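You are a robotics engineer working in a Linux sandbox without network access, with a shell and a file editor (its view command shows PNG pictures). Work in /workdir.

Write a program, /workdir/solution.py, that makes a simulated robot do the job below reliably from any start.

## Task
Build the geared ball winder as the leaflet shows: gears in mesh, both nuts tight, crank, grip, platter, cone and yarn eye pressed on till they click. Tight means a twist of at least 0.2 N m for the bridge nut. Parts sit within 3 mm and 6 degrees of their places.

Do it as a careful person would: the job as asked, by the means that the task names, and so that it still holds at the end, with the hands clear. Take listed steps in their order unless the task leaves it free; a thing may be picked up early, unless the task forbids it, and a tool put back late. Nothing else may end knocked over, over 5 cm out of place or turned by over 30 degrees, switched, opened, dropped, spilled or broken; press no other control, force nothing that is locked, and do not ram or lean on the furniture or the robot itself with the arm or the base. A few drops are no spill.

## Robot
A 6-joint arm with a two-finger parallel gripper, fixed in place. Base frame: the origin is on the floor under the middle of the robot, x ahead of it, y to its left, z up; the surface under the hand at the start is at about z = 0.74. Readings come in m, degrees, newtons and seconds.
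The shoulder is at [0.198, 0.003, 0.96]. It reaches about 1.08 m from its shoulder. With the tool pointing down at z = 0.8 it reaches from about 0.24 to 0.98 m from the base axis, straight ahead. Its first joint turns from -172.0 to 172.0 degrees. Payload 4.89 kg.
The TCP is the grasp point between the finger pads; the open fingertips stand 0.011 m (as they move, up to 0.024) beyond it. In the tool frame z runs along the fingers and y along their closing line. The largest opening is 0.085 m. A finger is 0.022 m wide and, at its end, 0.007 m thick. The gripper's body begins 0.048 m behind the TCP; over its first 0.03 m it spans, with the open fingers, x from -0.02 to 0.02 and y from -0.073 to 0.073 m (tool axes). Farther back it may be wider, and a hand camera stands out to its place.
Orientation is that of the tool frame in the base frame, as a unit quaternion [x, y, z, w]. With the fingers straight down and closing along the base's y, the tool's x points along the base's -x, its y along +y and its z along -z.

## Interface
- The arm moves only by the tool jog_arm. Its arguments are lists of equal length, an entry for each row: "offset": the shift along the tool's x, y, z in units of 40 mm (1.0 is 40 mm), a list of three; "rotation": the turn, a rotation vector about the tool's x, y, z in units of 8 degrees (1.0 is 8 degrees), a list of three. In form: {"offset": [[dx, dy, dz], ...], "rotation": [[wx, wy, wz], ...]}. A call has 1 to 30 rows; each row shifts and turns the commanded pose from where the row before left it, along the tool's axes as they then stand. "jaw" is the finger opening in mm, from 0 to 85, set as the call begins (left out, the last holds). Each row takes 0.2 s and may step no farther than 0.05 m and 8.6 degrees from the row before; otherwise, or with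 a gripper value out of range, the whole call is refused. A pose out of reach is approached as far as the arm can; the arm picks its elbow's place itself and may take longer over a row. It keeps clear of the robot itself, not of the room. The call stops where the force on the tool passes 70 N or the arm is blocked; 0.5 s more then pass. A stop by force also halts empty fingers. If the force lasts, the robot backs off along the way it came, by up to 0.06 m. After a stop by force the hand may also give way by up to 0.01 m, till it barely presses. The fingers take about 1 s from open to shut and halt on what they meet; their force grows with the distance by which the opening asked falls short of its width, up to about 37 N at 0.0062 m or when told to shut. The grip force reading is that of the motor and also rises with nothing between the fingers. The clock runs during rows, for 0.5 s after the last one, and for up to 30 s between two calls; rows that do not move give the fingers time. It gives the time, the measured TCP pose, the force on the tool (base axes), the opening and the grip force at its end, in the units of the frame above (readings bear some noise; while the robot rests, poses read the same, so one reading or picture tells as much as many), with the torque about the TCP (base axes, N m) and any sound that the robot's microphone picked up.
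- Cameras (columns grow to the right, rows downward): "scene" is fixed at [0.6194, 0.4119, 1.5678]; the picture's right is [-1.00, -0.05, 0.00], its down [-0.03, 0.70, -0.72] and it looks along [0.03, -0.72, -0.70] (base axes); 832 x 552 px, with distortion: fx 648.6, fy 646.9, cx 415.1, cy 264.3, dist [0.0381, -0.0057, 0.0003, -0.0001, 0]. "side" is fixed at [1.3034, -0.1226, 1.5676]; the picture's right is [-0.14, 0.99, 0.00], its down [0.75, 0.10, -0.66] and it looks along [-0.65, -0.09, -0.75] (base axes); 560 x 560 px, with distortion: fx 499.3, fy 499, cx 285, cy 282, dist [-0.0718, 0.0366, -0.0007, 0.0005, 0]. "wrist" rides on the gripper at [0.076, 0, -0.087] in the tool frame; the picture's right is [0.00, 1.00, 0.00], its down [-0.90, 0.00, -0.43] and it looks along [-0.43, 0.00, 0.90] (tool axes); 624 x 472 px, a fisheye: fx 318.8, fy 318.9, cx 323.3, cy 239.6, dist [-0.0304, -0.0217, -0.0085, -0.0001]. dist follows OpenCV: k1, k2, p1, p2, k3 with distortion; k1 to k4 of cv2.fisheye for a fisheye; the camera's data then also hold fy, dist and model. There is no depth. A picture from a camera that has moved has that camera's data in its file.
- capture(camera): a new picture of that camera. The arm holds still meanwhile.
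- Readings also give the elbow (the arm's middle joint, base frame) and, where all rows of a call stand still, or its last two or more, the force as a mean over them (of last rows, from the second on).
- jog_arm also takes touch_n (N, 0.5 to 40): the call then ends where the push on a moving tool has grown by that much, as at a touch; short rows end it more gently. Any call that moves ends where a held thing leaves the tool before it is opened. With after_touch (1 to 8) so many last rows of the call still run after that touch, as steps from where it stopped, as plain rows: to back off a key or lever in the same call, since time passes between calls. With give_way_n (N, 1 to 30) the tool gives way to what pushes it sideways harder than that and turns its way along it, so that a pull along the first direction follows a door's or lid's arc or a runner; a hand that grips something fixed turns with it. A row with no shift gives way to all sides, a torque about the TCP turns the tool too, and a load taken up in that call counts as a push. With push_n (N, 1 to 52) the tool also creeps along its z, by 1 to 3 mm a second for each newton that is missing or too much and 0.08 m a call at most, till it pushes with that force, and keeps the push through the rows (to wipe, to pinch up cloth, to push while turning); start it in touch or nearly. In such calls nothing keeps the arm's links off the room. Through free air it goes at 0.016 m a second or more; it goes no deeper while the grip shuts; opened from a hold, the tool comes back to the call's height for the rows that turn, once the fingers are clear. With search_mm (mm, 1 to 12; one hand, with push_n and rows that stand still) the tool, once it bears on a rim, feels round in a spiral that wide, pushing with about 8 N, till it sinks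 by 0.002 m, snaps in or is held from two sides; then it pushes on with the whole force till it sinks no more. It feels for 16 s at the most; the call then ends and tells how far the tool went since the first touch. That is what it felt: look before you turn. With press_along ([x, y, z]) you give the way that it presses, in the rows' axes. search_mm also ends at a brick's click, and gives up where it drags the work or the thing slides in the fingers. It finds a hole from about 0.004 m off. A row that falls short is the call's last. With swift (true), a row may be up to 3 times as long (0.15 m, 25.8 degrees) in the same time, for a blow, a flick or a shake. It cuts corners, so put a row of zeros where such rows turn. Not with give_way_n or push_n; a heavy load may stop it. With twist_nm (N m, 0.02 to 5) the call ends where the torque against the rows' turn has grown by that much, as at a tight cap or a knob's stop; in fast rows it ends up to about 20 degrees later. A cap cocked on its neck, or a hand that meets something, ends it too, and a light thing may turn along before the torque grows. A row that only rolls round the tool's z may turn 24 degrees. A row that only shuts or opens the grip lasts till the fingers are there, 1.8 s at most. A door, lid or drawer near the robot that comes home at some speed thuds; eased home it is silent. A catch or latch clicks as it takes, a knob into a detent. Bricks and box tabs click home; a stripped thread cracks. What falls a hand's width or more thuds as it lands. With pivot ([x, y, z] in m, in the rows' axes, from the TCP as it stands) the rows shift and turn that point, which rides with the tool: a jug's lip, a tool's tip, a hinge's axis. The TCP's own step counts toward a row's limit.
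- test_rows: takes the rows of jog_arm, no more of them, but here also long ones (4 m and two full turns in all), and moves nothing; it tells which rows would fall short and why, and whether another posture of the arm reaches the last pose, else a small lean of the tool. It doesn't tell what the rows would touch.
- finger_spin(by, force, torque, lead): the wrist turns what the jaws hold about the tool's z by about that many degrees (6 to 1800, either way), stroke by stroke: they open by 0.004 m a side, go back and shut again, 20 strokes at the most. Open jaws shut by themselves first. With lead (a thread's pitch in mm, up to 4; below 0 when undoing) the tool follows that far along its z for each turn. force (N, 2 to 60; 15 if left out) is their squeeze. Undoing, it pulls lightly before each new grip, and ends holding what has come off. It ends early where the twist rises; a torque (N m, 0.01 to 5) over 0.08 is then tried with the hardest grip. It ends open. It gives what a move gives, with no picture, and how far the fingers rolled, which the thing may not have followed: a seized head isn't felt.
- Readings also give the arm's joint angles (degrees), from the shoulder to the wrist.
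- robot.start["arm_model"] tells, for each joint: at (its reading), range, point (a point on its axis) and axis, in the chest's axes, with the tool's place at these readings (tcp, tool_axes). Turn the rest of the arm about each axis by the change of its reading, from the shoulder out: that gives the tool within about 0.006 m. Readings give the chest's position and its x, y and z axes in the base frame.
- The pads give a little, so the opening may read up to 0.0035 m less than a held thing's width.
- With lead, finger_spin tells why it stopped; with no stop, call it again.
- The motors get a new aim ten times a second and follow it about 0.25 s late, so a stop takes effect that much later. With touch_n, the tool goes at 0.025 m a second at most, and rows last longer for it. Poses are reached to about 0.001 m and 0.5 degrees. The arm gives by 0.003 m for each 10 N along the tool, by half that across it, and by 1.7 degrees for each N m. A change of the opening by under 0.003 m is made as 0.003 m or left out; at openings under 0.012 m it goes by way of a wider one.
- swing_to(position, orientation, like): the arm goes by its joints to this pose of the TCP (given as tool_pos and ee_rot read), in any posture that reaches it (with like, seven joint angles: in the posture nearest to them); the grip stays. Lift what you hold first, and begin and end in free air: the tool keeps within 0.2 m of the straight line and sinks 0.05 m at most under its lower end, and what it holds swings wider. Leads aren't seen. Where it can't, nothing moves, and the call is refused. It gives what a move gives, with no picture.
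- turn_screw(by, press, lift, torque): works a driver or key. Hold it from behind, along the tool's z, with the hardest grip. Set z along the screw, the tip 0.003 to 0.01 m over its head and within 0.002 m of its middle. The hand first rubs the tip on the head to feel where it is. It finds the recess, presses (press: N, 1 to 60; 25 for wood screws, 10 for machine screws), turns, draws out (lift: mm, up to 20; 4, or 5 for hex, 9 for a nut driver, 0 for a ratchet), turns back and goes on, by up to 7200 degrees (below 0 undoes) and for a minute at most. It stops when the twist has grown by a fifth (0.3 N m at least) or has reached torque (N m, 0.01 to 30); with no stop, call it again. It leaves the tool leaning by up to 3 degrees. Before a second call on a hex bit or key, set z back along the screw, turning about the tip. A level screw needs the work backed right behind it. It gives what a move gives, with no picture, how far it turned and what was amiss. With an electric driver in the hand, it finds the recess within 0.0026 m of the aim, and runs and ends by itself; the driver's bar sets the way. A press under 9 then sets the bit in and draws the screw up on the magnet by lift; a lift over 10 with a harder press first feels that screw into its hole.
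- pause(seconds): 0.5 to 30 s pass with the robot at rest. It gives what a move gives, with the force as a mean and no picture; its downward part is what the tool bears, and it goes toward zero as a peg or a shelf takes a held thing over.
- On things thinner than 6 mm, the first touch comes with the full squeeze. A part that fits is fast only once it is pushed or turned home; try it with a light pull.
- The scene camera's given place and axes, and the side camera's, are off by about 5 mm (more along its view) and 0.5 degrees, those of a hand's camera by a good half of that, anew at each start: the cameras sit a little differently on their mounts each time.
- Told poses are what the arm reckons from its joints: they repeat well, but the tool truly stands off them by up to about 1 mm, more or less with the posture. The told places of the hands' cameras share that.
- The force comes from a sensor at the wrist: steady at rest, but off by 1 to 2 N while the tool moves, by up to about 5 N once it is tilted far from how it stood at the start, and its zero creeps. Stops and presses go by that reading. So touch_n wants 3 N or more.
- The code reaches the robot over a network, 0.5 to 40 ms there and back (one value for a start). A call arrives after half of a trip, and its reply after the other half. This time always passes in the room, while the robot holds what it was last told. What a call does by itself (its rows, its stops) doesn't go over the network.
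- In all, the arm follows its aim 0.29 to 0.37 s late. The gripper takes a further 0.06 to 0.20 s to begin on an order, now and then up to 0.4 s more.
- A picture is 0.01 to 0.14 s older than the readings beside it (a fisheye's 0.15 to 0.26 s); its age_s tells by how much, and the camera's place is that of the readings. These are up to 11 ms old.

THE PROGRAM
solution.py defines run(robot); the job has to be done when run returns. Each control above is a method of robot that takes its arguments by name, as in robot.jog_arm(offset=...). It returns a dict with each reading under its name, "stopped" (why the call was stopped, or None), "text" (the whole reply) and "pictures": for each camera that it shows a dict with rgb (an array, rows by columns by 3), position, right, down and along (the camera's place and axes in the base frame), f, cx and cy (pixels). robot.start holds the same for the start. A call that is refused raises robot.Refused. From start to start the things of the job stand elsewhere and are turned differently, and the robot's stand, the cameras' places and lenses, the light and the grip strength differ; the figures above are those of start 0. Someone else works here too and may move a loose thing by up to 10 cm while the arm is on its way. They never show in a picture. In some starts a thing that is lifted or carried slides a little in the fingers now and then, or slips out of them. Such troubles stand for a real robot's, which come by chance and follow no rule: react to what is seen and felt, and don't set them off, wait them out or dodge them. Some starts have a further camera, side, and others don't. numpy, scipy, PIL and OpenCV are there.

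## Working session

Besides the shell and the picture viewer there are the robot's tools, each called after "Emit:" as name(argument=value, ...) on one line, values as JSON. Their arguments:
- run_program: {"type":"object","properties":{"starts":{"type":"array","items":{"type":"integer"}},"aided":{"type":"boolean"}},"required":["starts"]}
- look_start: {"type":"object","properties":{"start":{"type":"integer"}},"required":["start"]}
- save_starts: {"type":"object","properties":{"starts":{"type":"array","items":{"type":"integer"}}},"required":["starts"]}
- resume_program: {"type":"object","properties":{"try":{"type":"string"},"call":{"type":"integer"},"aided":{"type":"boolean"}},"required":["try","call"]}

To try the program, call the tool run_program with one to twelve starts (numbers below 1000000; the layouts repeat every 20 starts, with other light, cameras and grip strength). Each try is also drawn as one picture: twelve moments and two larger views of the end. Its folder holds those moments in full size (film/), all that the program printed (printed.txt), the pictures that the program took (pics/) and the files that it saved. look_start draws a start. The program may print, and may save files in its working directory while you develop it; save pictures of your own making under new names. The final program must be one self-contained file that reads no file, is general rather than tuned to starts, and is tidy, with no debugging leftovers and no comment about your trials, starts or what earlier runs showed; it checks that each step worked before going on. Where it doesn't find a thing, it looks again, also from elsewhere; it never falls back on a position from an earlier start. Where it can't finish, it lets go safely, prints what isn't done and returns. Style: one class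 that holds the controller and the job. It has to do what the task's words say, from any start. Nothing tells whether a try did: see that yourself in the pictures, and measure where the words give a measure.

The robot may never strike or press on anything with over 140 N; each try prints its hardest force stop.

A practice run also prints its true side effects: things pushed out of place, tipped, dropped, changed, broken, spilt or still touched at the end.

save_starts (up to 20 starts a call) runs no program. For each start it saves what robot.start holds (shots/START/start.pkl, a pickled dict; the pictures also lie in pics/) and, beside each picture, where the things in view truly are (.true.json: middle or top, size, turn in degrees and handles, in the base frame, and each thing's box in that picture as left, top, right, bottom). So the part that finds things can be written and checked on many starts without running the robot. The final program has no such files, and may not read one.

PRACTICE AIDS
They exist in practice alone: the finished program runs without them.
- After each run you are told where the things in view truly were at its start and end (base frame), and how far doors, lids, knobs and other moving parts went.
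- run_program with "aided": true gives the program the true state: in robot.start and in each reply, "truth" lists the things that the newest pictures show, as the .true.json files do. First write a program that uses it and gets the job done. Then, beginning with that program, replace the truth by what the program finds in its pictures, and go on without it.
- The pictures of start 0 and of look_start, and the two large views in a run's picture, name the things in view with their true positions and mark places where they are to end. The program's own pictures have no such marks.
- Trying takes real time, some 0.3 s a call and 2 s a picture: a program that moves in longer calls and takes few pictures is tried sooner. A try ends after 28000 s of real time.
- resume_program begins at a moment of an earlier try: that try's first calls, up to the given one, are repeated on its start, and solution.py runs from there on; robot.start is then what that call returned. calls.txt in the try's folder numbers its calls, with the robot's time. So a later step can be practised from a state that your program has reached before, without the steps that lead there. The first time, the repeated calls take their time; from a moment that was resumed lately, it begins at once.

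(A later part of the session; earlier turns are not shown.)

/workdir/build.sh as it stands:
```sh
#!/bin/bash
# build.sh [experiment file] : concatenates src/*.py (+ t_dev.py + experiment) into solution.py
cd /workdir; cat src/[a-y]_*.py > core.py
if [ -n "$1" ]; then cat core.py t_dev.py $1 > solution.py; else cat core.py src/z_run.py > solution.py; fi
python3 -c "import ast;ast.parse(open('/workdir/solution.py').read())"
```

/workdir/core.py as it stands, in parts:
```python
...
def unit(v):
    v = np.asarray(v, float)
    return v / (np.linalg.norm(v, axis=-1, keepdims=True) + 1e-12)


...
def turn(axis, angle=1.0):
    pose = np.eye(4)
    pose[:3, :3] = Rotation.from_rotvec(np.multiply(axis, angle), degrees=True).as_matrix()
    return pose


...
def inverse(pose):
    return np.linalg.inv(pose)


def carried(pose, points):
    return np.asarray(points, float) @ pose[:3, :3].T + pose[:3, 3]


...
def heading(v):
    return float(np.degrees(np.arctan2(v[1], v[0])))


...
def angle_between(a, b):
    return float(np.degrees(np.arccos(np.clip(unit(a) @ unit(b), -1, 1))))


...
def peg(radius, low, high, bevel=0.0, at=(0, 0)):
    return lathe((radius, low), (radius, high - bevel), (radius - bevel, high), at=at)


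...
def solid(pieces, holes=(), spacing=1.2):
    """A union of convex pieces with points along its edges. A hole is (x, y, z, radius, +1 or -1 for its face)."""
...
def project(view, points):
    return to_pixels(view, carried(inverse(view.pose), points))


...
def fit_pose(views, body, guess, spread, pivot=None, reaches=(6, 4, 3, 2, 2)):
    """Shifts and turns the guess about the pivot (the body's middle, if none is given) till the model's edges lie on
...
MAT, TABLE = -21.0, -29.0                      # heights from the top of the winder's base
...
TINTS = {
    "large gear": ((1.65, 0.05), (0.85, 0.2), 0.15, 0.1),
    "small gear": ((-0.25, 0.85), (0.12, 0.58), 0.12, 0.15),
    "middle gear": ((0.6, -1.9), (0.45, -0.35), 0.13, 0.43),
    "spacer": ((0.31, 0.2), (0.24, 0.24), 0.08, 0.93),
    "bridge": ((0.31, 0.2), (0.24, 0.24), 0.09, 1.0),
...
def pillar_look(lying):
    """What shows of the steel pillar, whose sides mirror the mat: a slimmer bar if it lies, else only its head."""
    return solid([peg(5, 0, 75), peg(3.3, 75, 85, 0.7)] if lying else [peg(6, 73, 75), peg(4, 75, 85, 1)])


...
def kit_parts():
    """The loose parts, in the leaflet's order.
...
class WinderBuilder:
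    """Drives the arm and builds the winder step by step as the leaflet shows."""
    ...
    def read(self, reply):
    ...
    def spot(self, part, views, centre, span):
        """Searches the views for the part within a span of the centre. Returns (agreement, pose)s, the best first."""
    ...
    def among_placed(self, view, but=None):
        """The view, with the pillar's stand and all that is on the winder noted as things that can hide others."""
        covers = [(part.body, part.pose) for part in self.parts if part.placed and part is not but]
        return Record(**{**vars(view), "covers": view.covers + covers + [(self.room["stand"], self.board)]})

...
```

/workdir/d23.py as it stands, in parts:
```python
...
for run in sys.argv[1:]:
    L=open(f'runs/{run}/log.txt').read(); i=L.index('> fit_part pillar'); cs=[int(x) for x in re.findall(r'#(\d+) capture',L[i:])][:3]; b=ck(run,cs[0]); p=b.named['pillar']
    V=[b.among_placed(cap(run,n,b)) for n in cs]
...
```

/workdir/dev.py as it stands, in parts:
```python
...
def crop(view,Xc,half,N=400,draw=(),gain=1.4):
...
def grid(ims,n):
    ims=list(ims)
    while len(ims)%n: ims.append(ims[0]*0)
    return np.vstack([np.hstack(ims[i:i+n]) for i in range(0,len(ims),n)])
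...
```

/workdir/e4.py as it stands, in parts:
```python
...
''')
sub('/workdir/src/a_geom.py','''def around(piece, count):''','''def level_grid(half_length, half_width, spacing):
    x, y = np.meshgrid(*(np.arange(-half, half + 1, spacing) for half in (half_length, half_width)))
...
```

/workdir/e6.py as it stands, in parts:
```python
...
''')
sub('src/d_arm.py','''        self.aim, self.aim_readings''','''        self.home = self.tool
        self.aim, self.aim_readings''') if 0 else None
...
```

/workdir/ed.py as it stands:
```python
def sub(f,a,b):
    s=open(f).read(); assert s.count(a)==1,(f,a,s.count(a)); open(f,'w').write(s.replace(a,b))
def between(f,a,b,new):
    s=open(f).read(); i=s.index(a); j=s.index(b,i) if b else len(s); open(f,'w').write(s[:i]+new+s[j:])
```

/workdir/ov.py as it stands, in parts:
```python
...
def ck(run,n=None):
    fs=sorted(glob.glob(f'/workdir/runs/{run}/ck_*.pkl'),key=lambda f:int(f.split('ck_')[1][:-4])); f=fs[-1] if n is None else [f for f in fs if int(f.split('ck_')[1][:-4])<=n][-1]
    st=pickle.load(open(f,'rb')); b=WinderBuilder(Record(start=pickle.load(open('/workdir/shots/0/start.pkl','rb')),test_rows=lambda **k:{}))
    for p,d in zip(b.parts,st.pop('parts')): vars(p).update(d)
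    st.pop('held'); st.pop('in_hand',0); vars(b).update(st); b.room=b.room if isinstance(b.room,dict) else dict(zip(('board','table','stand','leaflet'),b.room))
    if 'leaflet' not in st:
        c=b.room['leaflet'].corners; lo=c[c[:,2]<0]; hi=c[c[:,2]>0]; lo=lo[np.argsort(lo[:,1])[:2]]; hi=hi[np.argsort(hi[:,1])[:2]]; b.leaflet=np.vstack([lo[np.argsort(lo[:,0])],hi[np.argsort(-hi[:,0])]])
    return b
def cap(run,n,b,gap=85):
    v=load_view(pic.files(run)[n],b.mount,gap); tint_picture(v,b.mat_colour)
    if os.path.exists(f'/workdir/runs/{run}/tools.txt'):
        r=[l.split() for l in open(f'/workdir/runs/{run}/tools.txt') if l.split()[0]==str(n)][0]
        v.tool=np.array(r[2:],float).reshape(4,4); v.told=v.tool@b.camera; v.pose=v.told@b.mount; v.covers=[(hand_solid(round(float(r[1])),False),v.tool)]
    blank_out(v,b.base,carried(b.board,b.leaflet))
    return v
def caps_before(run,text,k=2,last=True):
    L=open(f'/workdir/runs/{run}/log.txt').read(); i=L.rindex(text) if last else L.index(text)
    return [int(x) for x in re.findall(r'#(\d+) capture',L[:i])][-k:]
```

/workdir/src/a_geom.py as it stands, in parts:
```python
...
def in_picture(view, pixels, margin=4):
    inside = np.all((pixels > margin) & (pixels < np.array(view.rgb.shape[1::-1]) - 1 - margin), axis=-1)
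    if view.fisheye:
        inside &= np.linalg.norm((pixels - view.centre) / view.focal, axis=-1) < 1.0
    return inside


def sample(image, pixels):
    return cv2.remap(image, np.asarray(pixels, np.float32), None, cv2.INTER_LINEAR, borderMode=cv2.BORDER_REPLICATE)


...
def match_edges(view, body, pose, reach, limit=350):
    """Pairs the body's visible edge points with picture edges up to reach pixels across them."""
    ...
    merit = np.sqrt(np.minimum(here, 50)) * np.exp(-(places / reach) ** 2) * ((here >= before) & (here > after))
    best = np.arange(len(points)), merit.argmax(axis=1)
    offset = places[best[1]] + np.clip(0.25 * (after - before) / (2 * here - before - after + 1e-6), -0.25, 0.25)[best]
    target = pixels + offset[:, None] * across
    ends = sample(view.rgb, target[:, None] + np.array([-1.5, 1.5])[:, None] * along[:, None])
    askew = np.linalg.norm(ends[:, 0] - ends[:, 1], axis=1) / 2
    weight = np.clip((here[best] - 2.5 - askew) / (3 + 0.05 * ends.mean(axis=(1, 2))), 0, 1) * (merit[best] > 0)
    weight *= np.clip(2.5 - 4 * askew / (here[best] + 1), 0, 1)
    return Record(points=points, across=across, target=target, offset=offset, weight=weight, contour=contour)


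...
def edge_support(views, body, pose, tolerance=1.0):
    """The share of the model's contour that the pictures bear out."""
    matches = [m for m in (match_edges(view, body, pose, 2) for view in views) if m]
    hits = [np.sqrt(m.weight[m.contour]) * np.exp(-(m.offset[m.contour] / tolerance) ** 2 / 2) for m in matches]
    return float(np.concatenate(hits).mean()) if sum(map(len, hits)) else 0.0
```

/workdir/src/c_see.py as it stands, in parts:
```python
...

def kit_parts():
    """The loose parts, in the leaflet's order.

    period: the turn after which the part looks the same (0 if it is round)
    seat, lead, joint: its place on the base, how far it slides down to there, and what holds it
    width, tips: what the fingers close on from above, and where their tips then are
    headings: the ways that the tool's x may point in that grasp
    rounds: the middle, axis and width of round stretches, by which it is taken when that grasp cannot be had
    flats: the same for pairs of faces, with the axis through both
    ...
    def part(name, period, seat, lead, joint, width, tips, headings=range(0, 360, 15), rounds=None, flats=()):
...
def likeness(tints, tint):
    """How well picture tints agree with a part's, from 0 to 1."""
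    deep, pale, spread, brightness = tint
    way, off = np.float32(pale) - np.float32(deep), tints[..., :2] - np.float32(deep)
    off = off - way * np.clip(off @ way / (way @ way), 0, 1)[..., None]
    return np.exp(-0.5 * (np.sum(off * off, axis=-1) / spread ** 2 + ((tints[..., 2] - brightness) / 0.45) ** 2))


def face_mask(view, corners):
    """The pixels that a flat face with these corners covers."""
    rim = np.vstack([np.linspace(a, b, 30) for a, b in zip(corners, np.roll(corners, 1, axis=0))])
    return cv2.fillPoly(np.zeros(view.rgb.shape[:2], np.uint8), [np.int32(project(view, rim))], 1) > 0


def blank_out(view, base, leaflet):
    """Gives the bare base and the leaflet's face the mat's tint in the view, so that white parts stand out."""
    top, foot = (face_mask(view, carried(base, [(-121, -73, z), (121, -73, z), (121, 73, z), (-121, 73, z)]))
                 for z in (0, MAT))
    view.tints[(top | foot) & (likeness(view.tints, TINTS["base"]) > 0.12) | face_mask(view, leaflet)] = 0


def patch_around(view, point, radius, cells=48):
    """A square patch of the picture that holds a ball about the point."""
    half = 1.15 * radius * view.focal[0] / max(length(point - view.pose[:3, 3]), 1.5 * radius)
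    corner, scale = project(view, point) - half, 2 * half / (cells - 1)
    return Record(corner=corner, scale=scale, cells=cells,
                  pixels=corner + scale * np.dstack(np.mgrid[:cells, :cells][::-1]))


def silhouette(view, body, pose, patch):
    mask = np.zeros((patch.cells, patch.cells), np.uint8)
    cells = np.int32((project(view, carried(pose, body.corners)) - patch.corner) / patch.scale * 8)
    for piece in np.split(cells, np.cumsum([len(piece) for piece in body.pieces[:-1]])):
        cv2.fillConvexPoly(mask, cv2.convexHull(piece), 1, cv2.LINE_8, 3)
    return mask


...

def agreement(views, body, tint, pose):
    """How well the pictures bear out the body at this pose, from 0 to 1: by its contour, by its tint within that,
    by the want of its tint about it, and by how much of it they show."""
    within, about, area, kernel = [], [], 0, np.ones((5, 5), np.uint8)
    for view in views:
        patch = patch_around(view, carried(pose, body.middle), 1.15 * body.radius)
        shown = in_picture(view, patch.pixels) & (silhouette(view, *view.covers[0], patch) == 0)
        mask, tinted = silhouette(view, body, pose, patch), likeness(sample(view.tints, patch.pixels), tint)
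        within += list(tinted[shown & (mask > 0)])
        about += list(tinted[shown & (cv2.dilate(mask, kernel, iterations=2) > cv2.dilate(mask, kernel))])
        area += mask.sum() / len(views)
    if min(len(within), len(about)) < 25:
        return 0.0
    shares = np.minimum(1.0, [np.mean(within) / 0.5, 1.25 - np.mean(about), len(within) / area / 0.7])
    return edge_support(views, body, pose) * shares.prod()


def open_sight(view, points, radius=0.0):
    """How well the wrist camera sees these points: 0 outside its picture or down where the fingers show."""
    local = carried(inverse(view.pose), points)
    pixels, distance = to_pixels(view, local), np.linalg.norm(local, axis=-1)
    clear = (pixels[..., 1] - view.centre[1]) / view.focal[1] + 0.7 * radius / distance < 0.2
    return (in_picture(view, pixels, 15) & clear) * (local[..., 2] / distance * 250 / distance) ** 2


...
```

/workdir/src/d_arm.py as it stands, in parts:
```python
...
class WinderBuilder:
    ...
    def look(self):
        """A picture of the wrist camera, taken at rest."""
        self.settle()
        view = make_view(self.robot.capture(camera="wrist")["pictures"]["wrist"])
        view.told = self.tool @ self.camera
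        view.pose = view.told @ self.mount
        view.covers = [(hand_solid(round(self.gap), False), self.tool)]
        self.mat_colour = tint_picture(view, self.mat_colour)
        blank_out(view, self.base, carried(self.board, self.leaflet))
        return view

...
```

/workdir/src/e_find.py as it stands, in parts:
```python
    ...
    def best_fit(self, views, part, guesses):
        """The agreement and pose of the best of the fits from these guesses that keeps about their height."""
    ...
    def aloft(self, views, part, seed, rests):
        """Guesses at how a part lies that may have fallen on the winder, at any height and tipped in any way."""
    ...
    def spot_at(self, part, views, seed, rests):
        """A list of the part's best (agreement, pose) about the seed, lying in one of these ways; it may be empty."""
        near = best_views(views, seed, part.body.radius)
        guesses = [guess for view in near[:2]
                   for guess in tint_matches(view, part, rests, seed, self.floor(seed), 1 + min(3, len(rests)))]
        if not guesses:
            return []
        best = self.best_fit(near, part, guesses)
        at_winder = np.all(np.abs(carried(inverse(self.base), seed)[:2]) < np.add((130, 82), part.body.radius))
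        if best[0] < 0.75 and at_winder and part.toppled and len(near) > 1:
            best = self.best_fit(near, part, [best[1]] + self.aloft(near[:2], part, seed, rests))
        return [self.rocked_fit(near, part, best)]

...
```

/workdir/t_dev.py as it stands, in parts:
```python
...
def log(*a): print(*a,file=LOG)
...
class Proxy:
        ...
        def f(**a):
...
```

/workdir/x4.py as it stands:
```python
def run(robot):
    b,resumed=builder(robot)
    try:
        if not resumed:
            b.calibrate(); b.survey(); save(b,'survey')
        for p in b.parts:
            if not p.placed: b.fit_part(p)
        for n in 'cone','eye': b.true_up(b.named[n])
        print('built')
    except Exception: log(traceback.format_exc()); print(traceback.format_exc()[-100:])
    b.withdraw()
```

View /workdir/v/a.png

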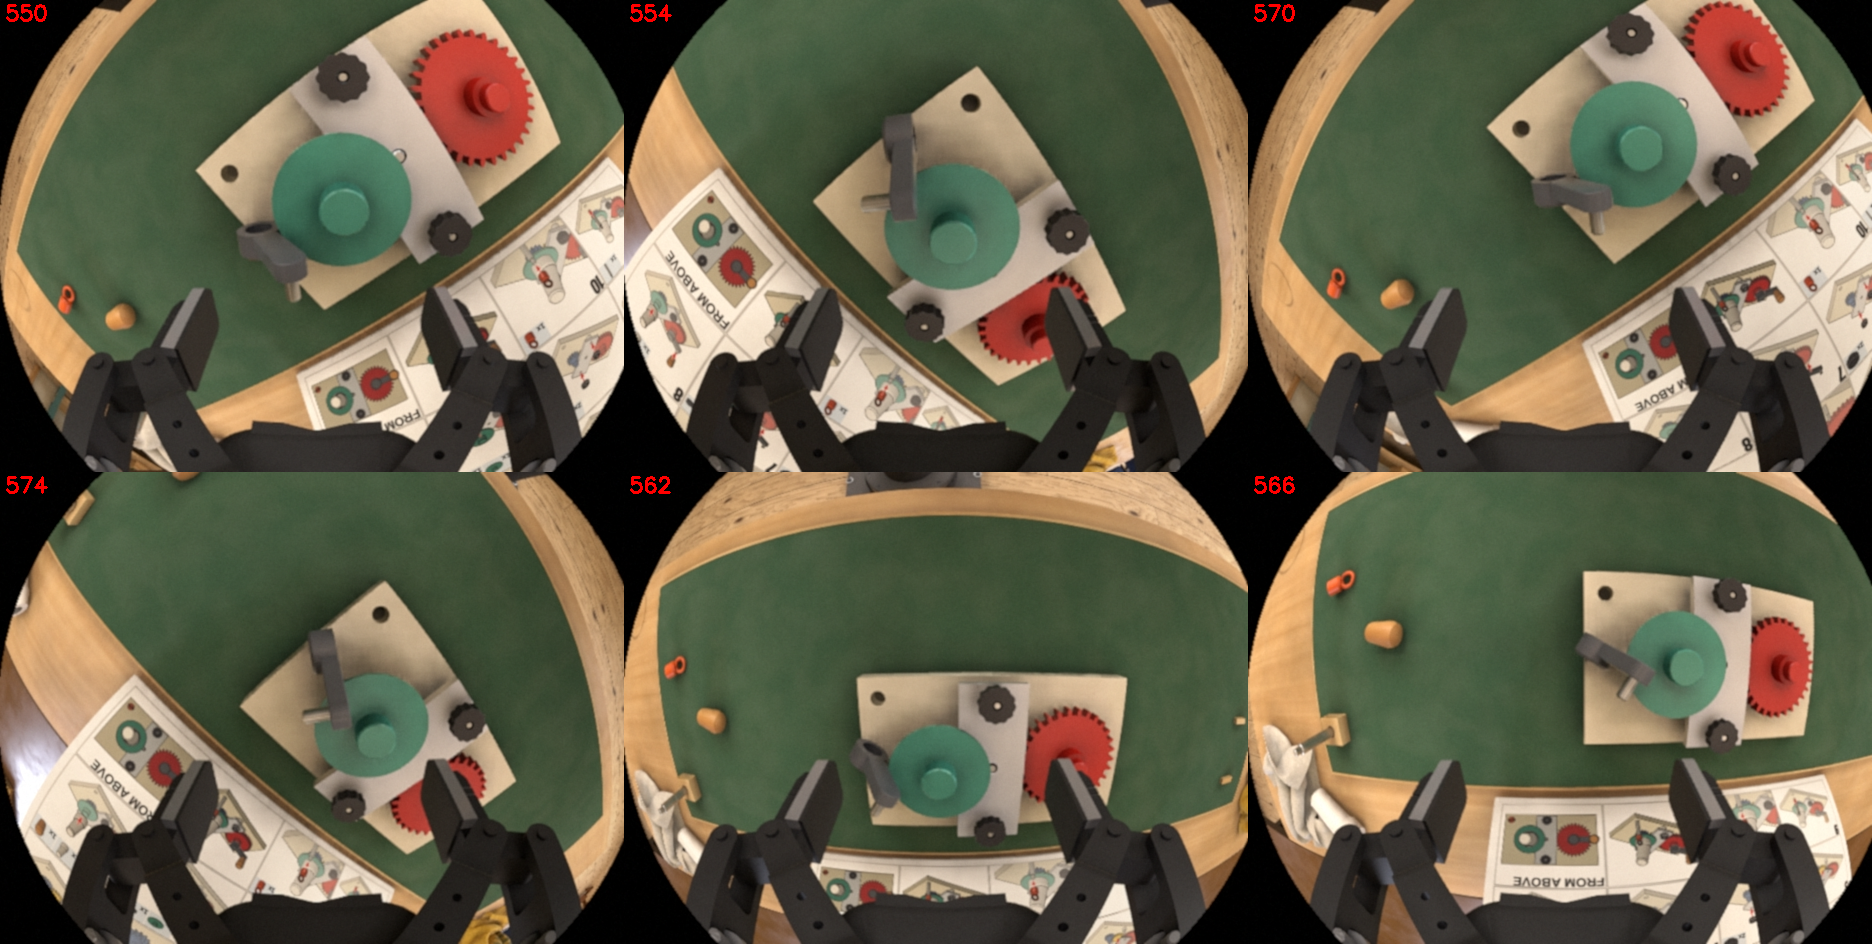

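```bash
cd /workdir && grep -n -e capture -e '^< confirm' -e '^< insert' -e '^< check_seat' runs/034_start12/log.txt | awk '/insert.*over 8.9/{f=1} f' | head -14 | cut -c1-150; cat > d35.py <<'E'
exec(open('/workdir/ov.py').read())
cases=[('034_start10','crank',(550,554),(87,-10,20)),('034_start10','crank',(570,574),(87,-10,20))]
cases+=eval(sys.argv[1]) if len(sys.argv)>1 else []
ims=[]
for run,name,cs,c in cases:
    b=ck(run,cs[0]); p=next(q for q in b.parts if q.name==name and not q.placed); p.toppled=True
    V=[b.among_placed(cap(run,n,b)) for n in cs]; c=carried(b.base,c); t=time.time()
    r=b.spot(p,V,c,(130,130))
    print(run,p.name,f'{time.time()-t:.0f}s',[(round(s,2),carried(inverse(b.base)@q,p.body.middle).round().tolist(),round(angle_between(q[:3,2],Z))) for s,q in r[:3]])
    ims+=[crop(v,carried(r[0][1],p.body.middle) if r and r[0][0]>.4 else c,p.body.radius+35,300,[(p.body,r[0][1])] if r else []) for v in V]
cv2.imwrite('v/a.png',grid(ims+[ims[0]*0]*(-len(ims)%4),4))
E
python3 - <<'E'
exec(open('/workdir/core.py').read())
for p in kit_parts(): print(p.name,[(round(angle_between(r[:3,2],Z)),round(heading(r[2,:3]))) for r in p.rests], np.ptp(p.body.corners,axis=0).round())
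E
```

```text
1715:< insert 56s over 8.9 [104.82 -59.2   -7.08] tilt0.2 yaw104.8 
1722:  #1093 capture
1725:< check_seat 2s doubt True off [-0.2 -0.1 -0.6] turned 0.3 [102.82 -54.07 -16.59] tilt0.3 yaw104.8  sup 0.25 0.21 0.22 0.22 0.24
1731:  #1098 capture
1734:  #1102 capture
1737:< confirm 16s True 0.55 [30.09 50.46  0.99] tilt9.5 yaw136.1  
1746:  #1107 capture
1757:  #1114 capture
1760:  #1118 capture
1763:< confirm 15s True 0.78 [-12.44 -74.24   7.08] tilt90.8 yaw-87.9  
1780:  #1123 capture
1783:  #1127 capture
1786:< confirm 20s False 0.27 [117.69  46.43   6.  ] tilt90.0 yaw105.4  
1789:  #1131 capture
large gear [(0, 0), (149, 180), (180, 180)] [95. 94. 36.]
small gear [(0, 0), (121, 180), (180, 180)] [41. 41. 36.]
middle gear [(0, 0), (90, 180)] [53. 53. 12.]
spacer [(0, 0), (90, 180)] [18. 18. 15.]
spacer [(0, 0), (90, 180)] [18. 18. 15.]
bridge [(0, 0), (90, 180)] [ 54. 138.   8.]
nut [(0, 0), (90, 180), (180, 180)] [27. 27. 16.]
nut [(0, 0), (90, 180), (180, 180)] [27. 27. 16.]
platter [(0, 0), (180, 180)] [80. 80. 21.]
crank [(0, 0), (107, 135), (136, 90), (136, -90), (107, -135), (180, 180)] [76. 30. 26.]
cone [(0, 0), (86, 180), (169, 180), (88, 135), (95, 90), (102, 45), (105, 0), (102, -45), (95, -90), (88, -135), (180, 180)] [52. 46. 87.]
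grip [(0, 0), (83, 180), (180, 180)] [26. 26. 38.]
pillar [(0, 0), (90, 180), (180, 180)] [12. 12. 85.]
eye [(0, 0), (88, 180), (98, 135), (111, 90), (98, 45), (180, 180)] [20. 18. 34.]
```

```bash
cd /workdir && cat > e7.py <<'E'
from ed import *
sub('src/c_see.py','''def kit_parts():''','''def propped_turns(body, rests):
    """These ways of lying, each with one end or the other propped up on something."""
    longest = np.ptp(body.corners, axis=0).argmax()
    return [turn(unit(np.cross(Z, rest[:3, longest])), angle) @ rest
            for rest in rests if abs(rest[2, longest]) < 0.7 for angle in (-45, -22, 22, 45)]


def kit_parts():''')
sub('src/e_find.py','''        if best[0] < 0.75 and at_winder and part.toppled and len(near) > 1:
            best = self.best_fit(near, part, [best[1]] + self.aloft(near[:2], part, seed, rests))
''','''        for turns in rests, propped_turns(part.body, rests):
            if best[0] < 0.75 and at_winder and part.toppled and len(near) > 1:
                best = self.best_fit(near, part, [best[1]] + self.aloft(near[:2], part, seed, turns))
''')
E
python3 e7.py; ./build.sh x4.py; OMP_NUM_THREADS=1 python3 d35.py "[('034_start12','pillar',(1098,1102),(103,-54,0)),('034_start12','pillar',(1123,1127),(103,-54,0))]"
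```

```text
034_start10 crank 109s [(np.float64(0.54), [89.0, 0.0, 16.0], 94), (np.float64(0.2), [95.0, 6.0, 13.0], 0), (np.float64(0.18), [29.0, 35.0, 42.0], 109)]
034_start10 crank 101s [(np.float64(0.6), [96.0, 9.0, 12.0], 85), (np.float64(0.38), [95.0, 9.0, 12.0], 120), (np.float64(0.19), [18.0, -56.0, 45.0], 121)]
034_start12 pillar 42s [(np.float64(0.53), [33.0, 46.0, 43.0], 8), (np.float64(0.36), [35.0, -42.0, 46.0], 172), (np.float64(0.26), [18.0, -22.0, 53.0], 125)]
034_start12 pillar 65s [(np.float64(0.96), [-8.0, 42.0, 10.0], 73), (np.float64(0.37), [-11.0, -27.0, 25.0], 100), (np.float64(0.37), [109.0, 111.0, -12.0], 89)]
```

View /workdir/v/a.png

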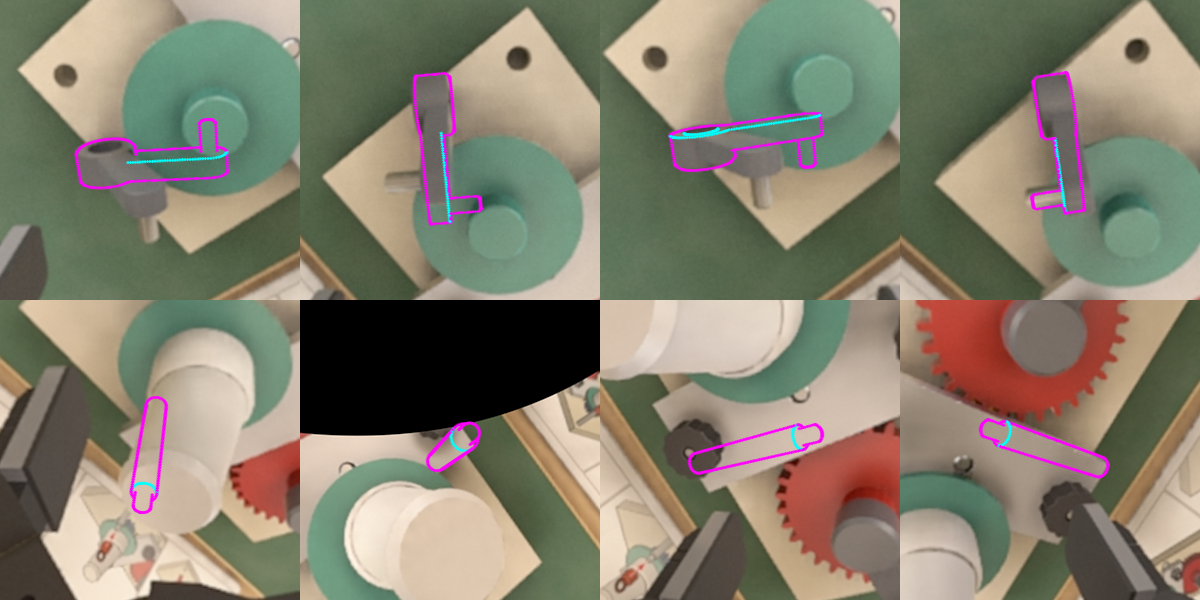

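```bash
cd /workdir && cat > e8.py <<'E'
from ed import *
sub('src/c_see.py','(-45, -22, 22, 45)]','(-68, -45, -22, 22, 45, 68)]')
sub('src/a_geom.py','''    return Record(points=points, across=across, target=target, offset=offset, weight=weight, contour=contour)''',
'''    return Record(points=points, across=across, target=target, offset=offset, weight=weight, contour=contour,
                  shown=keep.mean())''')
between('src/c_see.py','def agreement(','def open_sight','''def agreement(views, body, tint, pose):
    """How well the pictures bear out the body at this pose, from 0 to 1: by its contour, by its tint within that,
    by the want of its tint about it, and by how much of it they show."""
    within, about, kernel = [], [], np.ones((5, 5), np.uint8)
    for view in views:
        patch = patch_around(view, carried(pose, body.middle), 1.15 * body.radius)
        shown = in_picture(view, patch.pixels) & (silhouette(view, *view.covers[0], patch) == 0)
        mask, tinted = silhouette(view, body, pose, patch), likeness(sample(view.tints, patch.pixels), tint)
        within += list(tinted[shown & (mask > 0)])
        about += list(tinted[shown & (cv2.dilate(mask, kernel, iterations=2) > cv2.dilate(mask, kernel))])
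    if min(len(within), len(about)) < 25:
        return 0.0
    in_sight = sum(match.shown for match in (match_edges(view, body, pose, 2) for view in views) if match)
    shares = np.minimum(1.0, [np.mean(within) / 0.5, 1.25 - np.mean(about), in_sight / 0.7])
    return edge_support(views, body, pose) * shares.prod()


''')
E
python3 e8.py; ./build.sh x4.py; OMP_NUM_THREADS=1 python3 d35.py "[('034_start12','pillar',(1098,1102),(103,-54,0)),('034_start12','pillar',(1123,1127),(103,-54,0))]"; awk 'NR>1715' runs/034_start12/log.txt | grep -e capture -e '^< confirm' -e '^< spot'| cut -c1-110 | tr '\n' ' ' | sed 's/ capture//g; s/ </\n</g; s/  */ /g' | head -24 | cut -c1-170
```

```text
034_start10 crank 135s [(np.float64(0.38), [96.0, -8.0, 34.0], 100), (np.float64(0.2), [111.0, -3.0, 36.0], 65), (np.float64(0.18), [29.0, 35.0, 42.0], 109)]
034_start10 crank 110s [(np.float64(0.6), [96.0, 9.0, 12.0], 85), (np.float64(0.38), [95.0, 9.0, 12.0], 120), (np.float64(0.13), [52.0, -54.0, 76.0], 96)]
034_start12 pillar 50s [(np.float64(0.37), [34.0, -51.0, 45.0], 159), (np.float64(0.36), [35.0, -42.0, 46.0], 172), (np.float64(0.26), [33.0, 47.0, 43.0], 5)]
034_start12 pillar 86s [(np.float64(0.37), [-11.0, -27.0, 25.0], 100), (np.float64(0.35), [-5.0, 45.0, 41.0], 134), (np.float64(0.34), [-10.0, -27.0, 27.0], 105)]
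 #1093 #1098 #1102
< spot 7s 0.55 0.54 0.24 0.22 [30.09 50.46 0.99] tilt9.5 yaw136.1 
< confirm 16s True 0.55 [30.09 50.46 0.99] tilt9.5 yaw136.1 #1107 #1114 #1118
< spot 9s 0.78 0.27 0.25 0.20 [-12.44 -74.24 7.08] tilt90.8 yaw-87.9 
< confirm 15s True 0.78 [-12.44 -74.24 7.08] tilt90.8 yaw-87.9 #1123 #1127
< spot 14s 0.27 0.13 0.11 0.11 [117.69 46.43 6. ] tilt90.0 yaw105.4 
< confirm 20s False 0.27 [117.69 46.43 6. ] tilt90.0 yaw105.4 #1131 #1135 #1139
< spot 5s 0.24 0.17 0.16 0.14 [ -7.39 -65.04 1.37] tilt76.2 yaw93.1 #1143 #1147 #1151 #1155 #1159 #1163 #1167 #1171 #1175 #1179 #1183 #1187
< spot 5s 0.11 0.09 0.08 0.07 [ 73.1 -80.86 -20.4 ] tilt6.3 yaw134.5 #1191 #1195 #1199 #1203 #1207 #1211 #1215 #1219 #1223 #1227 #1231 #1235 #1239 #1243 #1247 #1251 #1255
< spot 7s 0.28 0.28 0.22 0.21 [725.56 230.06 -29.06] tilt0.0 yaw134.9 
< confirm 1s False 0.00 [725.56 230.06 -29.06] tilt0.0 yaw134.9 #1295 #1299
< spot 14s 0.36 0.32 0.30 0.27 [555.57 134.94 55.99] tilt177.5 yaw-45.1 
< confirm 24s False 0.36 [555.57 134.94 55.99] tilt177.5 yaw-45.1 
```

View /workdir/v/a.png

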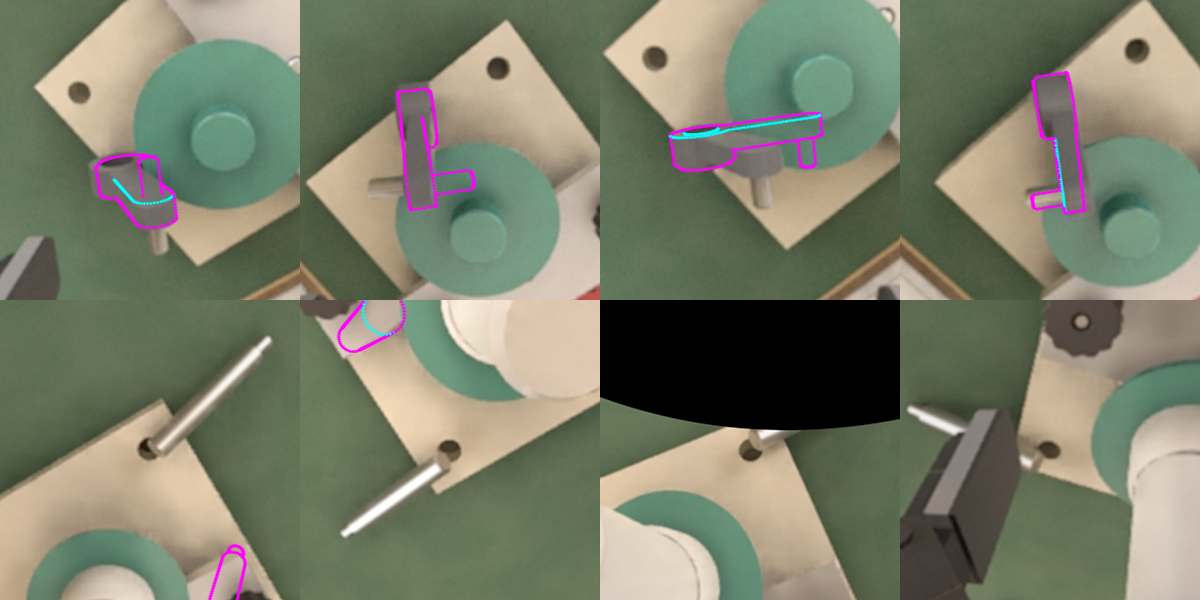

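```bash
cd /workdir && cat > d36.py <<'E'
exec(open('/workdir/ov.py').read())
run,name,cs,c='034_start12','pillar',(1098,1102),(103,-54,0)
b=ck(run,cs[0]); p=next(q for q in b.parts if q.name==name and not q.placed); p.toppled=True
V=[b.among_placed(cap(run,n,b)) for n in cs]; c=carried(b.base,c)
_s=WinderBuilder.spot_at
def sa(s,part,views,seed,rests):
    r=_s(s,part,views,seed,rests); print(carried(inverse(b.base),seed).round(),[(round(x,2),carried(inverse(b.base)@q,p.body.middle).round().tolist(),round(angle_between(q[:3,2],Z))) for x,q in r]); return r
WinderBuilder.spot_at=sa
_t=tint_peaks
def tint_peaks(*a):
    r=_t(*a); print([carried(inverse(b.base),x).round()[:2].tolist() for x in r]); return r
b.spot(p,V,c,(130,130))
print(carried(inverse(b.base),(532,-328,766)))
cv2.imwrite('v/a.png',np.hstack([np.uint8(255*likeness(v.tints,p.tint)) for v in V]))
E
OMP_NUM_THREADS=1 python3 d36.py
```

```text
[[27.0, 53.0], [30.0, 68.0], [33.0, 26.0], [-0.0, 2.0], [51.0, 11.0], [15.0, -34.0], [48.0, 23.0], [30.0, -4.0], [3.0, -43.0], [-27.0, -49.0], [105.0, -79.0], [27.0, -73.0], [84.0, -7.0], [69.0, -13.0], [102.0, 2.0], [108.0, 41.0], [-27.0, -73.0], [111.0, -103.0], [111.0, -115.0], [57.0, 56.0]]
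[[48.0, 38.0], [30.0, -43.0], [105.0, -175.0], [153.0, -175.0], [141.0, -175.0]]
[27. 53. -9.] [(np.float64(0.26), [33.0, 47.0, 43.0], 5)]
[30. 68. -9.] [(np.float64(0.13), [33.0, 45.0, 42.0], 0)]
[33. 26. -9.] [(np.float64(0.36), [35.0, -42.0, 46.0], 172)]
[-0.  2. -9.] [(np.float64(0.13), [15.0, -42.0, 6.0], 89)]
[51. 11. -9.] [(np.float64(0.26), [34.0, -53.0, 48.0], 164)]
[ 15. -34.  -9.] [(np.float64(0.37), [34.0, -51.0, 45.0], 159)]
[48. 23. -9.] [(np.float64(0.19), [29.0, -35.0, 69.0], 162)]
[111.96 -97.01  -2.16]
```

View /workdir/v/a.png

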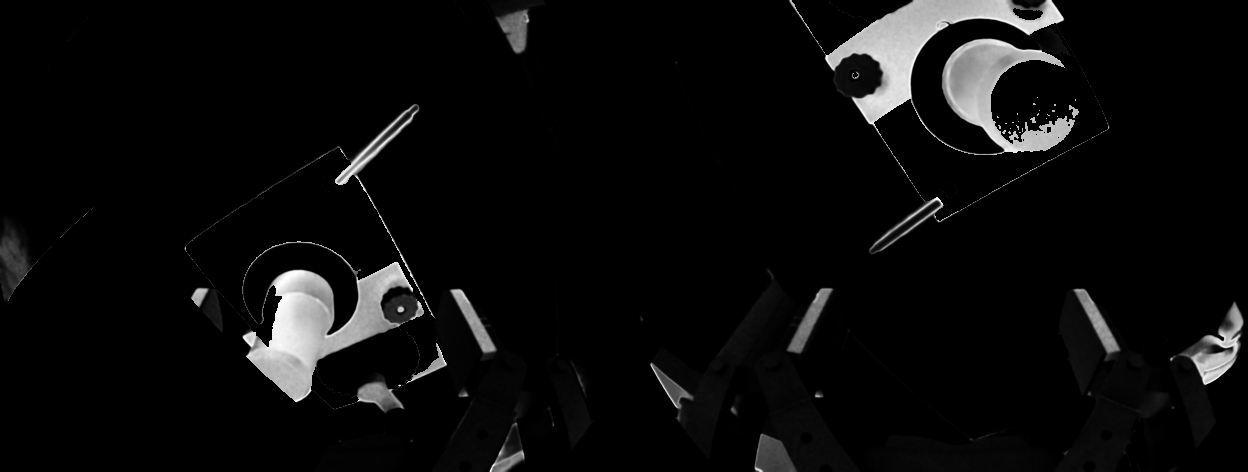

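```bash
cd /workdir && cat > e9.py <<'E'
from ed import *
between('src/c_see.py','def blank_out','def patch_around','''def blank_out(view, base, leaflet, fitted):
    """Gives the leaflet's face, the bare base and the fitted parts the mat's tint, so that loose parts stand out."""
    top, foot = (face_mask(view, carried(base, [(-121, -73, z), (121, -73, z), (121, 73, z), (-121, 73, z)]))
                 for z in (0, MAT))
    view.tints[(top | foot) & (likeness(view.tints, TINTS["base"]) > 0.12) | face_mask(view, leaflet)] = 0
    rows, columns = top.shape
    for part in fitted:
        mask = silhouette(view, part.body, part.pose, Record(corner=0, scale=1, cells=max(rows, columns)))
        view.tints[(mask[:rows, :columns] > 0) & (likeness(view.tints, part.tint) > 0.4)] = 0


''')
sub('src/d_arm.py','blank_out(view, self.base, carried(self.board, self.leaflet))','blank_out(view, self.base, carried(self.board, self.leaflet), [part for part in self.parts if part.placed])')
sub('ov.py','blank_out(v,b.base,carried(b.board,b.leaflet))','blank_out(v,b.base,carried(b.board,b.leaflet),[p for p in b.parts if p.placed])')
E
python3 e9.py; ./build.sh x4.py; grep -n blank_out *.py | grep -v -e core -e solution -e '^e[0-9]'; OMP_NUM_THREADS=1 python3 d36.py
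```

```text
dev.py:85:        for v in d.survey: mat=tint_picture(v,mat); v.mat=mat; blank_out(v,d.base,carried(d.base,leaflet_corners(0)[:4]))
ov.py:16:    blank_out(v,b.base,carried(b.board,b.leaflet),[p for p in b.parts if p.placed])
[[-27.0, -43.0], [105.0, -79.0], [111.0, -103.0], [111.0, -115.0], [117.0, -127.0], [54.0, 26.0], [18.0, -55.0], [81.0, 14.0]]
[[48.0, 38.0], [105.0, -175.0], [153.0, -175.0], [141.0, -175.0], [99.0, 44.0]]
[-27. -43.  -9.] [(0.0, [-19.0, -26.0, 6.0], 90)]
[105. -79.  -9.] [(np.float64(0.26), [110.0, -97.0, -4.0], 109)]
[ 111. -103.   -9.] [(np.float64(0.02), [117.0, -67.0, 42.0], 0)]
[ 111. -115.   -9.] [(np.float64(0.25), [110.0, -96.0, -5.0], 70)]
[ 117. -127.   -9.] [(np.float64(0.04), [120.0, -178.0, 22.0], 0)]
[54. 26. -9.] []
[ 18. -55.  -9.] [(np.float64(0.02), [126.0, -81.0, 90.0], 154)]
[111.96 -97.01  -2.16]
```

```bash
cd /workdir && sed -i 's/leaflet_corners(0)\[:4\]))$/leaflet_corners(0)[:4]),[])/' dev.py && cat d33.py; cat >> d36.py <<'E'
r=b.spot(p,V,c,(130,130)); q=r[0][1]
for rad in 4,4.5,5,5.5,6:
    body=solid([peg(rad,0,75),peg(rad*2/3,75,85,0.7)]); f=fit_pose(V,body,q,(4,4,3,5,5,8))
    print(rad,[round(edge_support([v],body,f),2) for v in V],round(agreement(V,body,p.tint,f),2),carried(inverse(b.base)@f,p.body.middle).round(1),round(angle_between(f[:3,2],Z),1))
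for v in V:
    pts=carried(q,[(0,0,40)])[0]; side=unit(np.cross(q[:3,2],v.pose[:3,3]-pts))
    print(sample(v.tints,project(v,pts+np.arange(-8,8.1,1)[:,None]*side)[None])[0].T.round(2))
cv2.imwrite('v/a.png',grid([crop(v,carried(q,p.body.middle),55,450,[(pillar_look(True),q)]) for v in V],2))
E
OMP_NUM_THREADS=1 python3 d36.py | tail -11
```

```text
exec(open('/workdir/ov.py').read())
run='031_start69'; b=ck(run,581); p=b.named['pillar']; p.pose=None
def go(cs,centre,span):
    t=time.time(); V=[b.among_placed(cap(run,n,b)) for n in cs]; r=b.spot(p,V,carried(b.base,centre),span)
    print(cs[0],f'{time.time()-t:.0f}s',[(round(float(s),2),carried(inverse(b.base)@q,p.body.middle).round().tolist(),round(angle_between(q[:3,2],Z))) for s,q in r[:4]],flush=True)
for tp in False,True:
    p.toppled=tp
    go((543,547),(103,-54,20),(130,130)); go((551,555,559),(103,-54,20),(200,200)); go((577,581),(119,-14,20),(130,130)); go((593,597),(42,124,0),(130,130)); go(range(653,698,4),(0,0,0),(640,330))
4 [0.47, 0.62] 0.34 [109.4 -96.4  -0.2] 109.0
4.5 [0.35, 0.68] 0.33 [109.8 -97.1  -2.7] 108.3
5 [0.29, 0.54] 0.25 [110.1 -97.4  -3.4] 108.8
5.5 [0.47, 0.4] 0.24 [111.  -97.   -4.5] 110.6
6 [0.5, 0.39] 0.23 [111.3 -97.   -3.7] 111.0
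[[ 0.05  0.1   0.17  0.24  0.27  0.27  0.25  0.23  0.23  0.24  0.28  0.28  0.22  0.13  0.05  0.03  0.03]
 [-0.    0.03  0.06  0.11  0.19  0.25  0.29  0.3   0.3   0.29  0.25  0.19  0.13  0.08  0.04  0.03  0.03]
 [-0.38 -0.3  -0.2  -0.06  0.21  0.59  0.93  1.13  1.14  0.95  0.61  0.27  0.07 -0.06 -0.15 -0.18 -0.16]]
[[ 0.11  0.18  0.23  0.23  0.2   0.18  0.18  0.18  0.2   0.21  0.22  0.2   0.15  0.1   0.06  0.05  0.04]
 [ 0.06  0.11  0.19  0.28  0.34  0.36  0.37  0.36  0.33  0.29  0.22  0.15  0.11  0.07  0.03  0.02  0.01]
 [-0.15 -0.06  0.14  0.54  0.94  1.14  1.17  1.15  1.02  0.69  0.29  0.03 -0.08 -0.17 -0.23 -0.25 -0.24]]
```

View /workdir/v/a.png

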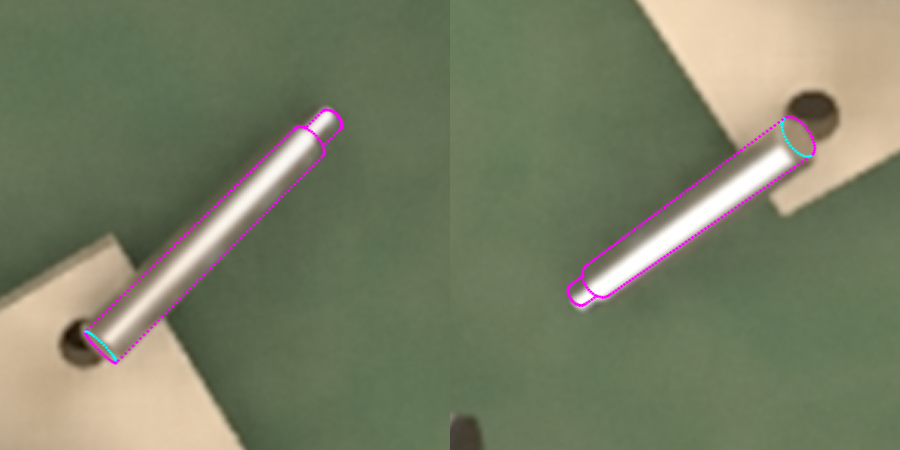

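```bash
cd /workdir && cat > d37.py <<'E'
exec(open('/workdir/ov.py').read())
cases=[]
for f in sorted(glob.glob('runs/03[1-4]_start*/log.txt')):
    run=f.split('/')[1]; L=open(f).read()
    if '> fit_part pillar' not in L: continue
    seg=L[L.index('> fit_part pillar'):].split('> fit_part eye')[0]
    for m in re.finditer(r'< confirm \d+s True ([\d.]+) \[(.*?)\] tilt([\d.]+) yaw([-\d.]+)',seg):
        if 80<float(m.group(3))<100:
            cs=[int(x) for x in re.findall(r'#(\d+) capture',seg[:m.start()])][-2:]; cases.append((run,cs,[float(x) for x in m.group(2).split()],m.group(1)))
cases.append(('034_start12',[1098,1102],[108,-60,6],'-'))
T2=((0.28,0.19),(0.2,0.33),0.07,0.75)
for run,cs,c,old in cases:
    b=ck(run,cs[0]); p=b.named['pillar']; p.toppled=True; V=[b.among_placed(cap(run,n,b)) for n in cs]
    r=b.spot(p,V,carried(b.base,c),(70,70))
    if not r: print(run,cs,old,'none'); continue
    q=r[0][1]; o=[]
    for rad in 4,4.5,5:
        body=solid([peg(rad,0,75),peg(rad*2/3,75,85,0.7)]); f=fit_pose(V,body,q,(4,4,3,5,5,8))
        o.append(f"| e{edge_support(V,body,f):.2f} {agreement(V,body,p.tint,f):.2f} {agreement(V,body,T2,f):.2f} z{carried(inverse(b.base)@f,p.body.middle)[2]:.1f} t{angle_between(f[:3,2],Z):.0f}")
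    print(run,cs,old,f'{r[0][0]:.2f}',f'2nd {r[1][0]:.2f}' if len(r)>1 else '',carried(inverse(b.base)@q,p.body.middle).round(),*o,flush=True)
E
OMP_NUM_THREADS=1 python3 d37.py
```

```text
031_start69 [577, 581] 0.50 0.11 2nd 0.03 [111.  79.  22.] | e0.11 0.00 0.00 z20.7 t5 | e0.10 0.00 0.00 z20.3 t4 | e0.10 0.00 0.00 z19.9 t3
031_start69 [593, 597] 0.56 0.20 2nd 0.12 [104. 113.  22.] | e0.18 0.00 0.00 z20.4 t3 | e0.15 0.00 0.00 z21.7 t2 | e0.13 0.00 0.00 z21.5 t1
031_start69 [701, 705] 0.50 0.20 2nd 0.17 [-66. 143.  14.] | e0.15 0.00 0.00 z12.7 t2 | e0.18 0.00 0.00 z12.4 t1 | e0.17 0.00 0.00 z10.4 t2
031_start69 [731, 735] 0.55 0.17 2nd 0.17 [ -1. 117.  22.] | e0.27 0.00 0.00 z21.1 t3 | e0.27 0.00 0.00 z21.6 t1 | e0.23 0.00 0.00 z20.9 t1
031_start69 [741, 745] 0.47 0.26 2nd 0.13 [147. 109.  22.] | e0.08 0.00 0.00 z22.4 t2 | e0.06 0.00 0.00 z21.8 t2 | e0.09 0.00 0.00 z21.4 t2
031_start69 [788, 792] 0.50 0.19 2nd 0.11 [152. 134.  14.] | e0.23 0.00 0.00 z16.7 t1 | e0.33 0.00 0.00 z15.3 t13 | e0.30 0.00 0.00 z14.9 t12
031_start69 [834, 838] 0.52 0.13 2nd 0.11 [188. 113.  22.] | e0.07 0.00 0.00 z21.1 t2 | e0.09 0.00 0.00 z23.8 t1 | e0.10 0.00 0.00 z25.4 t1
031_start69 [850, 854] 0.52 0.14 2nd 0.11 [324. 108.  22.] | e0.10 0.00 0.00 z22.4 t3 | e0.08 0.00 0.00 z21.7 t3 | e0.07 0.00 0.00 z21.9 t1
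034_start0 [1230, 1234] 0.59 0.59 2nd 0.59 [250.  33. -13.] | e0.80 0.80 0.80 z-12.4 t92 | e0.76 0.76 0.76 z-12.2 t93 | e0.58 0.58 0.58 z-13.0 t93
034_start0 [1249, 1253] 0.61 0.60 2nd 0.60 [250.  33. -17.] | e0.82 0.82 0.82 z-13.2 t91 | e0.69 0.69 0.69 z-13.8 t92 | e0.60 0.60 0.60 z-16.9 t89
034_start11 [617, 621] 0.81 0.01 2nd 0.00 [56. 47. 42.] | e0.30 0.02 0.02 z44.7 t3 | e0.24 0.02 0.01 z41.5 t6 | e0.26 0.01 0.01 z44.7 t6
034_start11 [633, 637] 0.96 0.05 2nd 0.00 [163. -76.   6.] | e0.00 0.00 0.00 z6.2 t88 | e0.00 0.00 0.00 z6.2 t88 | e0.00 0.00 0.00 z6.1 t88
034_start12 [1042, 1046] 0.61 0.61 2nd 0.60 [231.  26. -14.] | e0.79 0.79 0.79 z-12.5 t92 | e0.78 0.78 0.78 z-12.4 t92 | e0.60 0.60 0.60 z-13.2 t92
034_start12 [1114, 1118] 0.78 0.16 2nd 0.15 [  -4. -150.   22.] | e0.03 0.00 0.00 z22.5 t3 | e0.04 0.00 0.00 z22.6 t3 | e0.05 0.00 0.00 z22.3 t1
034_start5 [965, 969] 0.53 0.53 2nd 0.53 [201. -50. -15.] | e0.78 0.78 0.78 z-14.4 t90 | e0.57 0.57 0.57 z-15.3 t89 | e0.54 0.54 0.54 z-15.0 t89
034_start7 [624, 628] 0.74 0.75 2nd 0.74 [248. -14. -11.] | e0.65 0.65 0.65 z-11.7 t94 | e0.83 0.83 0.83 z-10.1 t97 | e0.75 0.73 0.75 z-11.9 t96
034_start12 [1098, 1102] - 0.26 2nd 0.25 [110. -97.  -4.] | e0.54 0.33 0.54 z0.1 t109 | e0.51 0.32 0.50 z-2.7 t108 | e0.41 0.26 0.39 z-3.4 t109
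```

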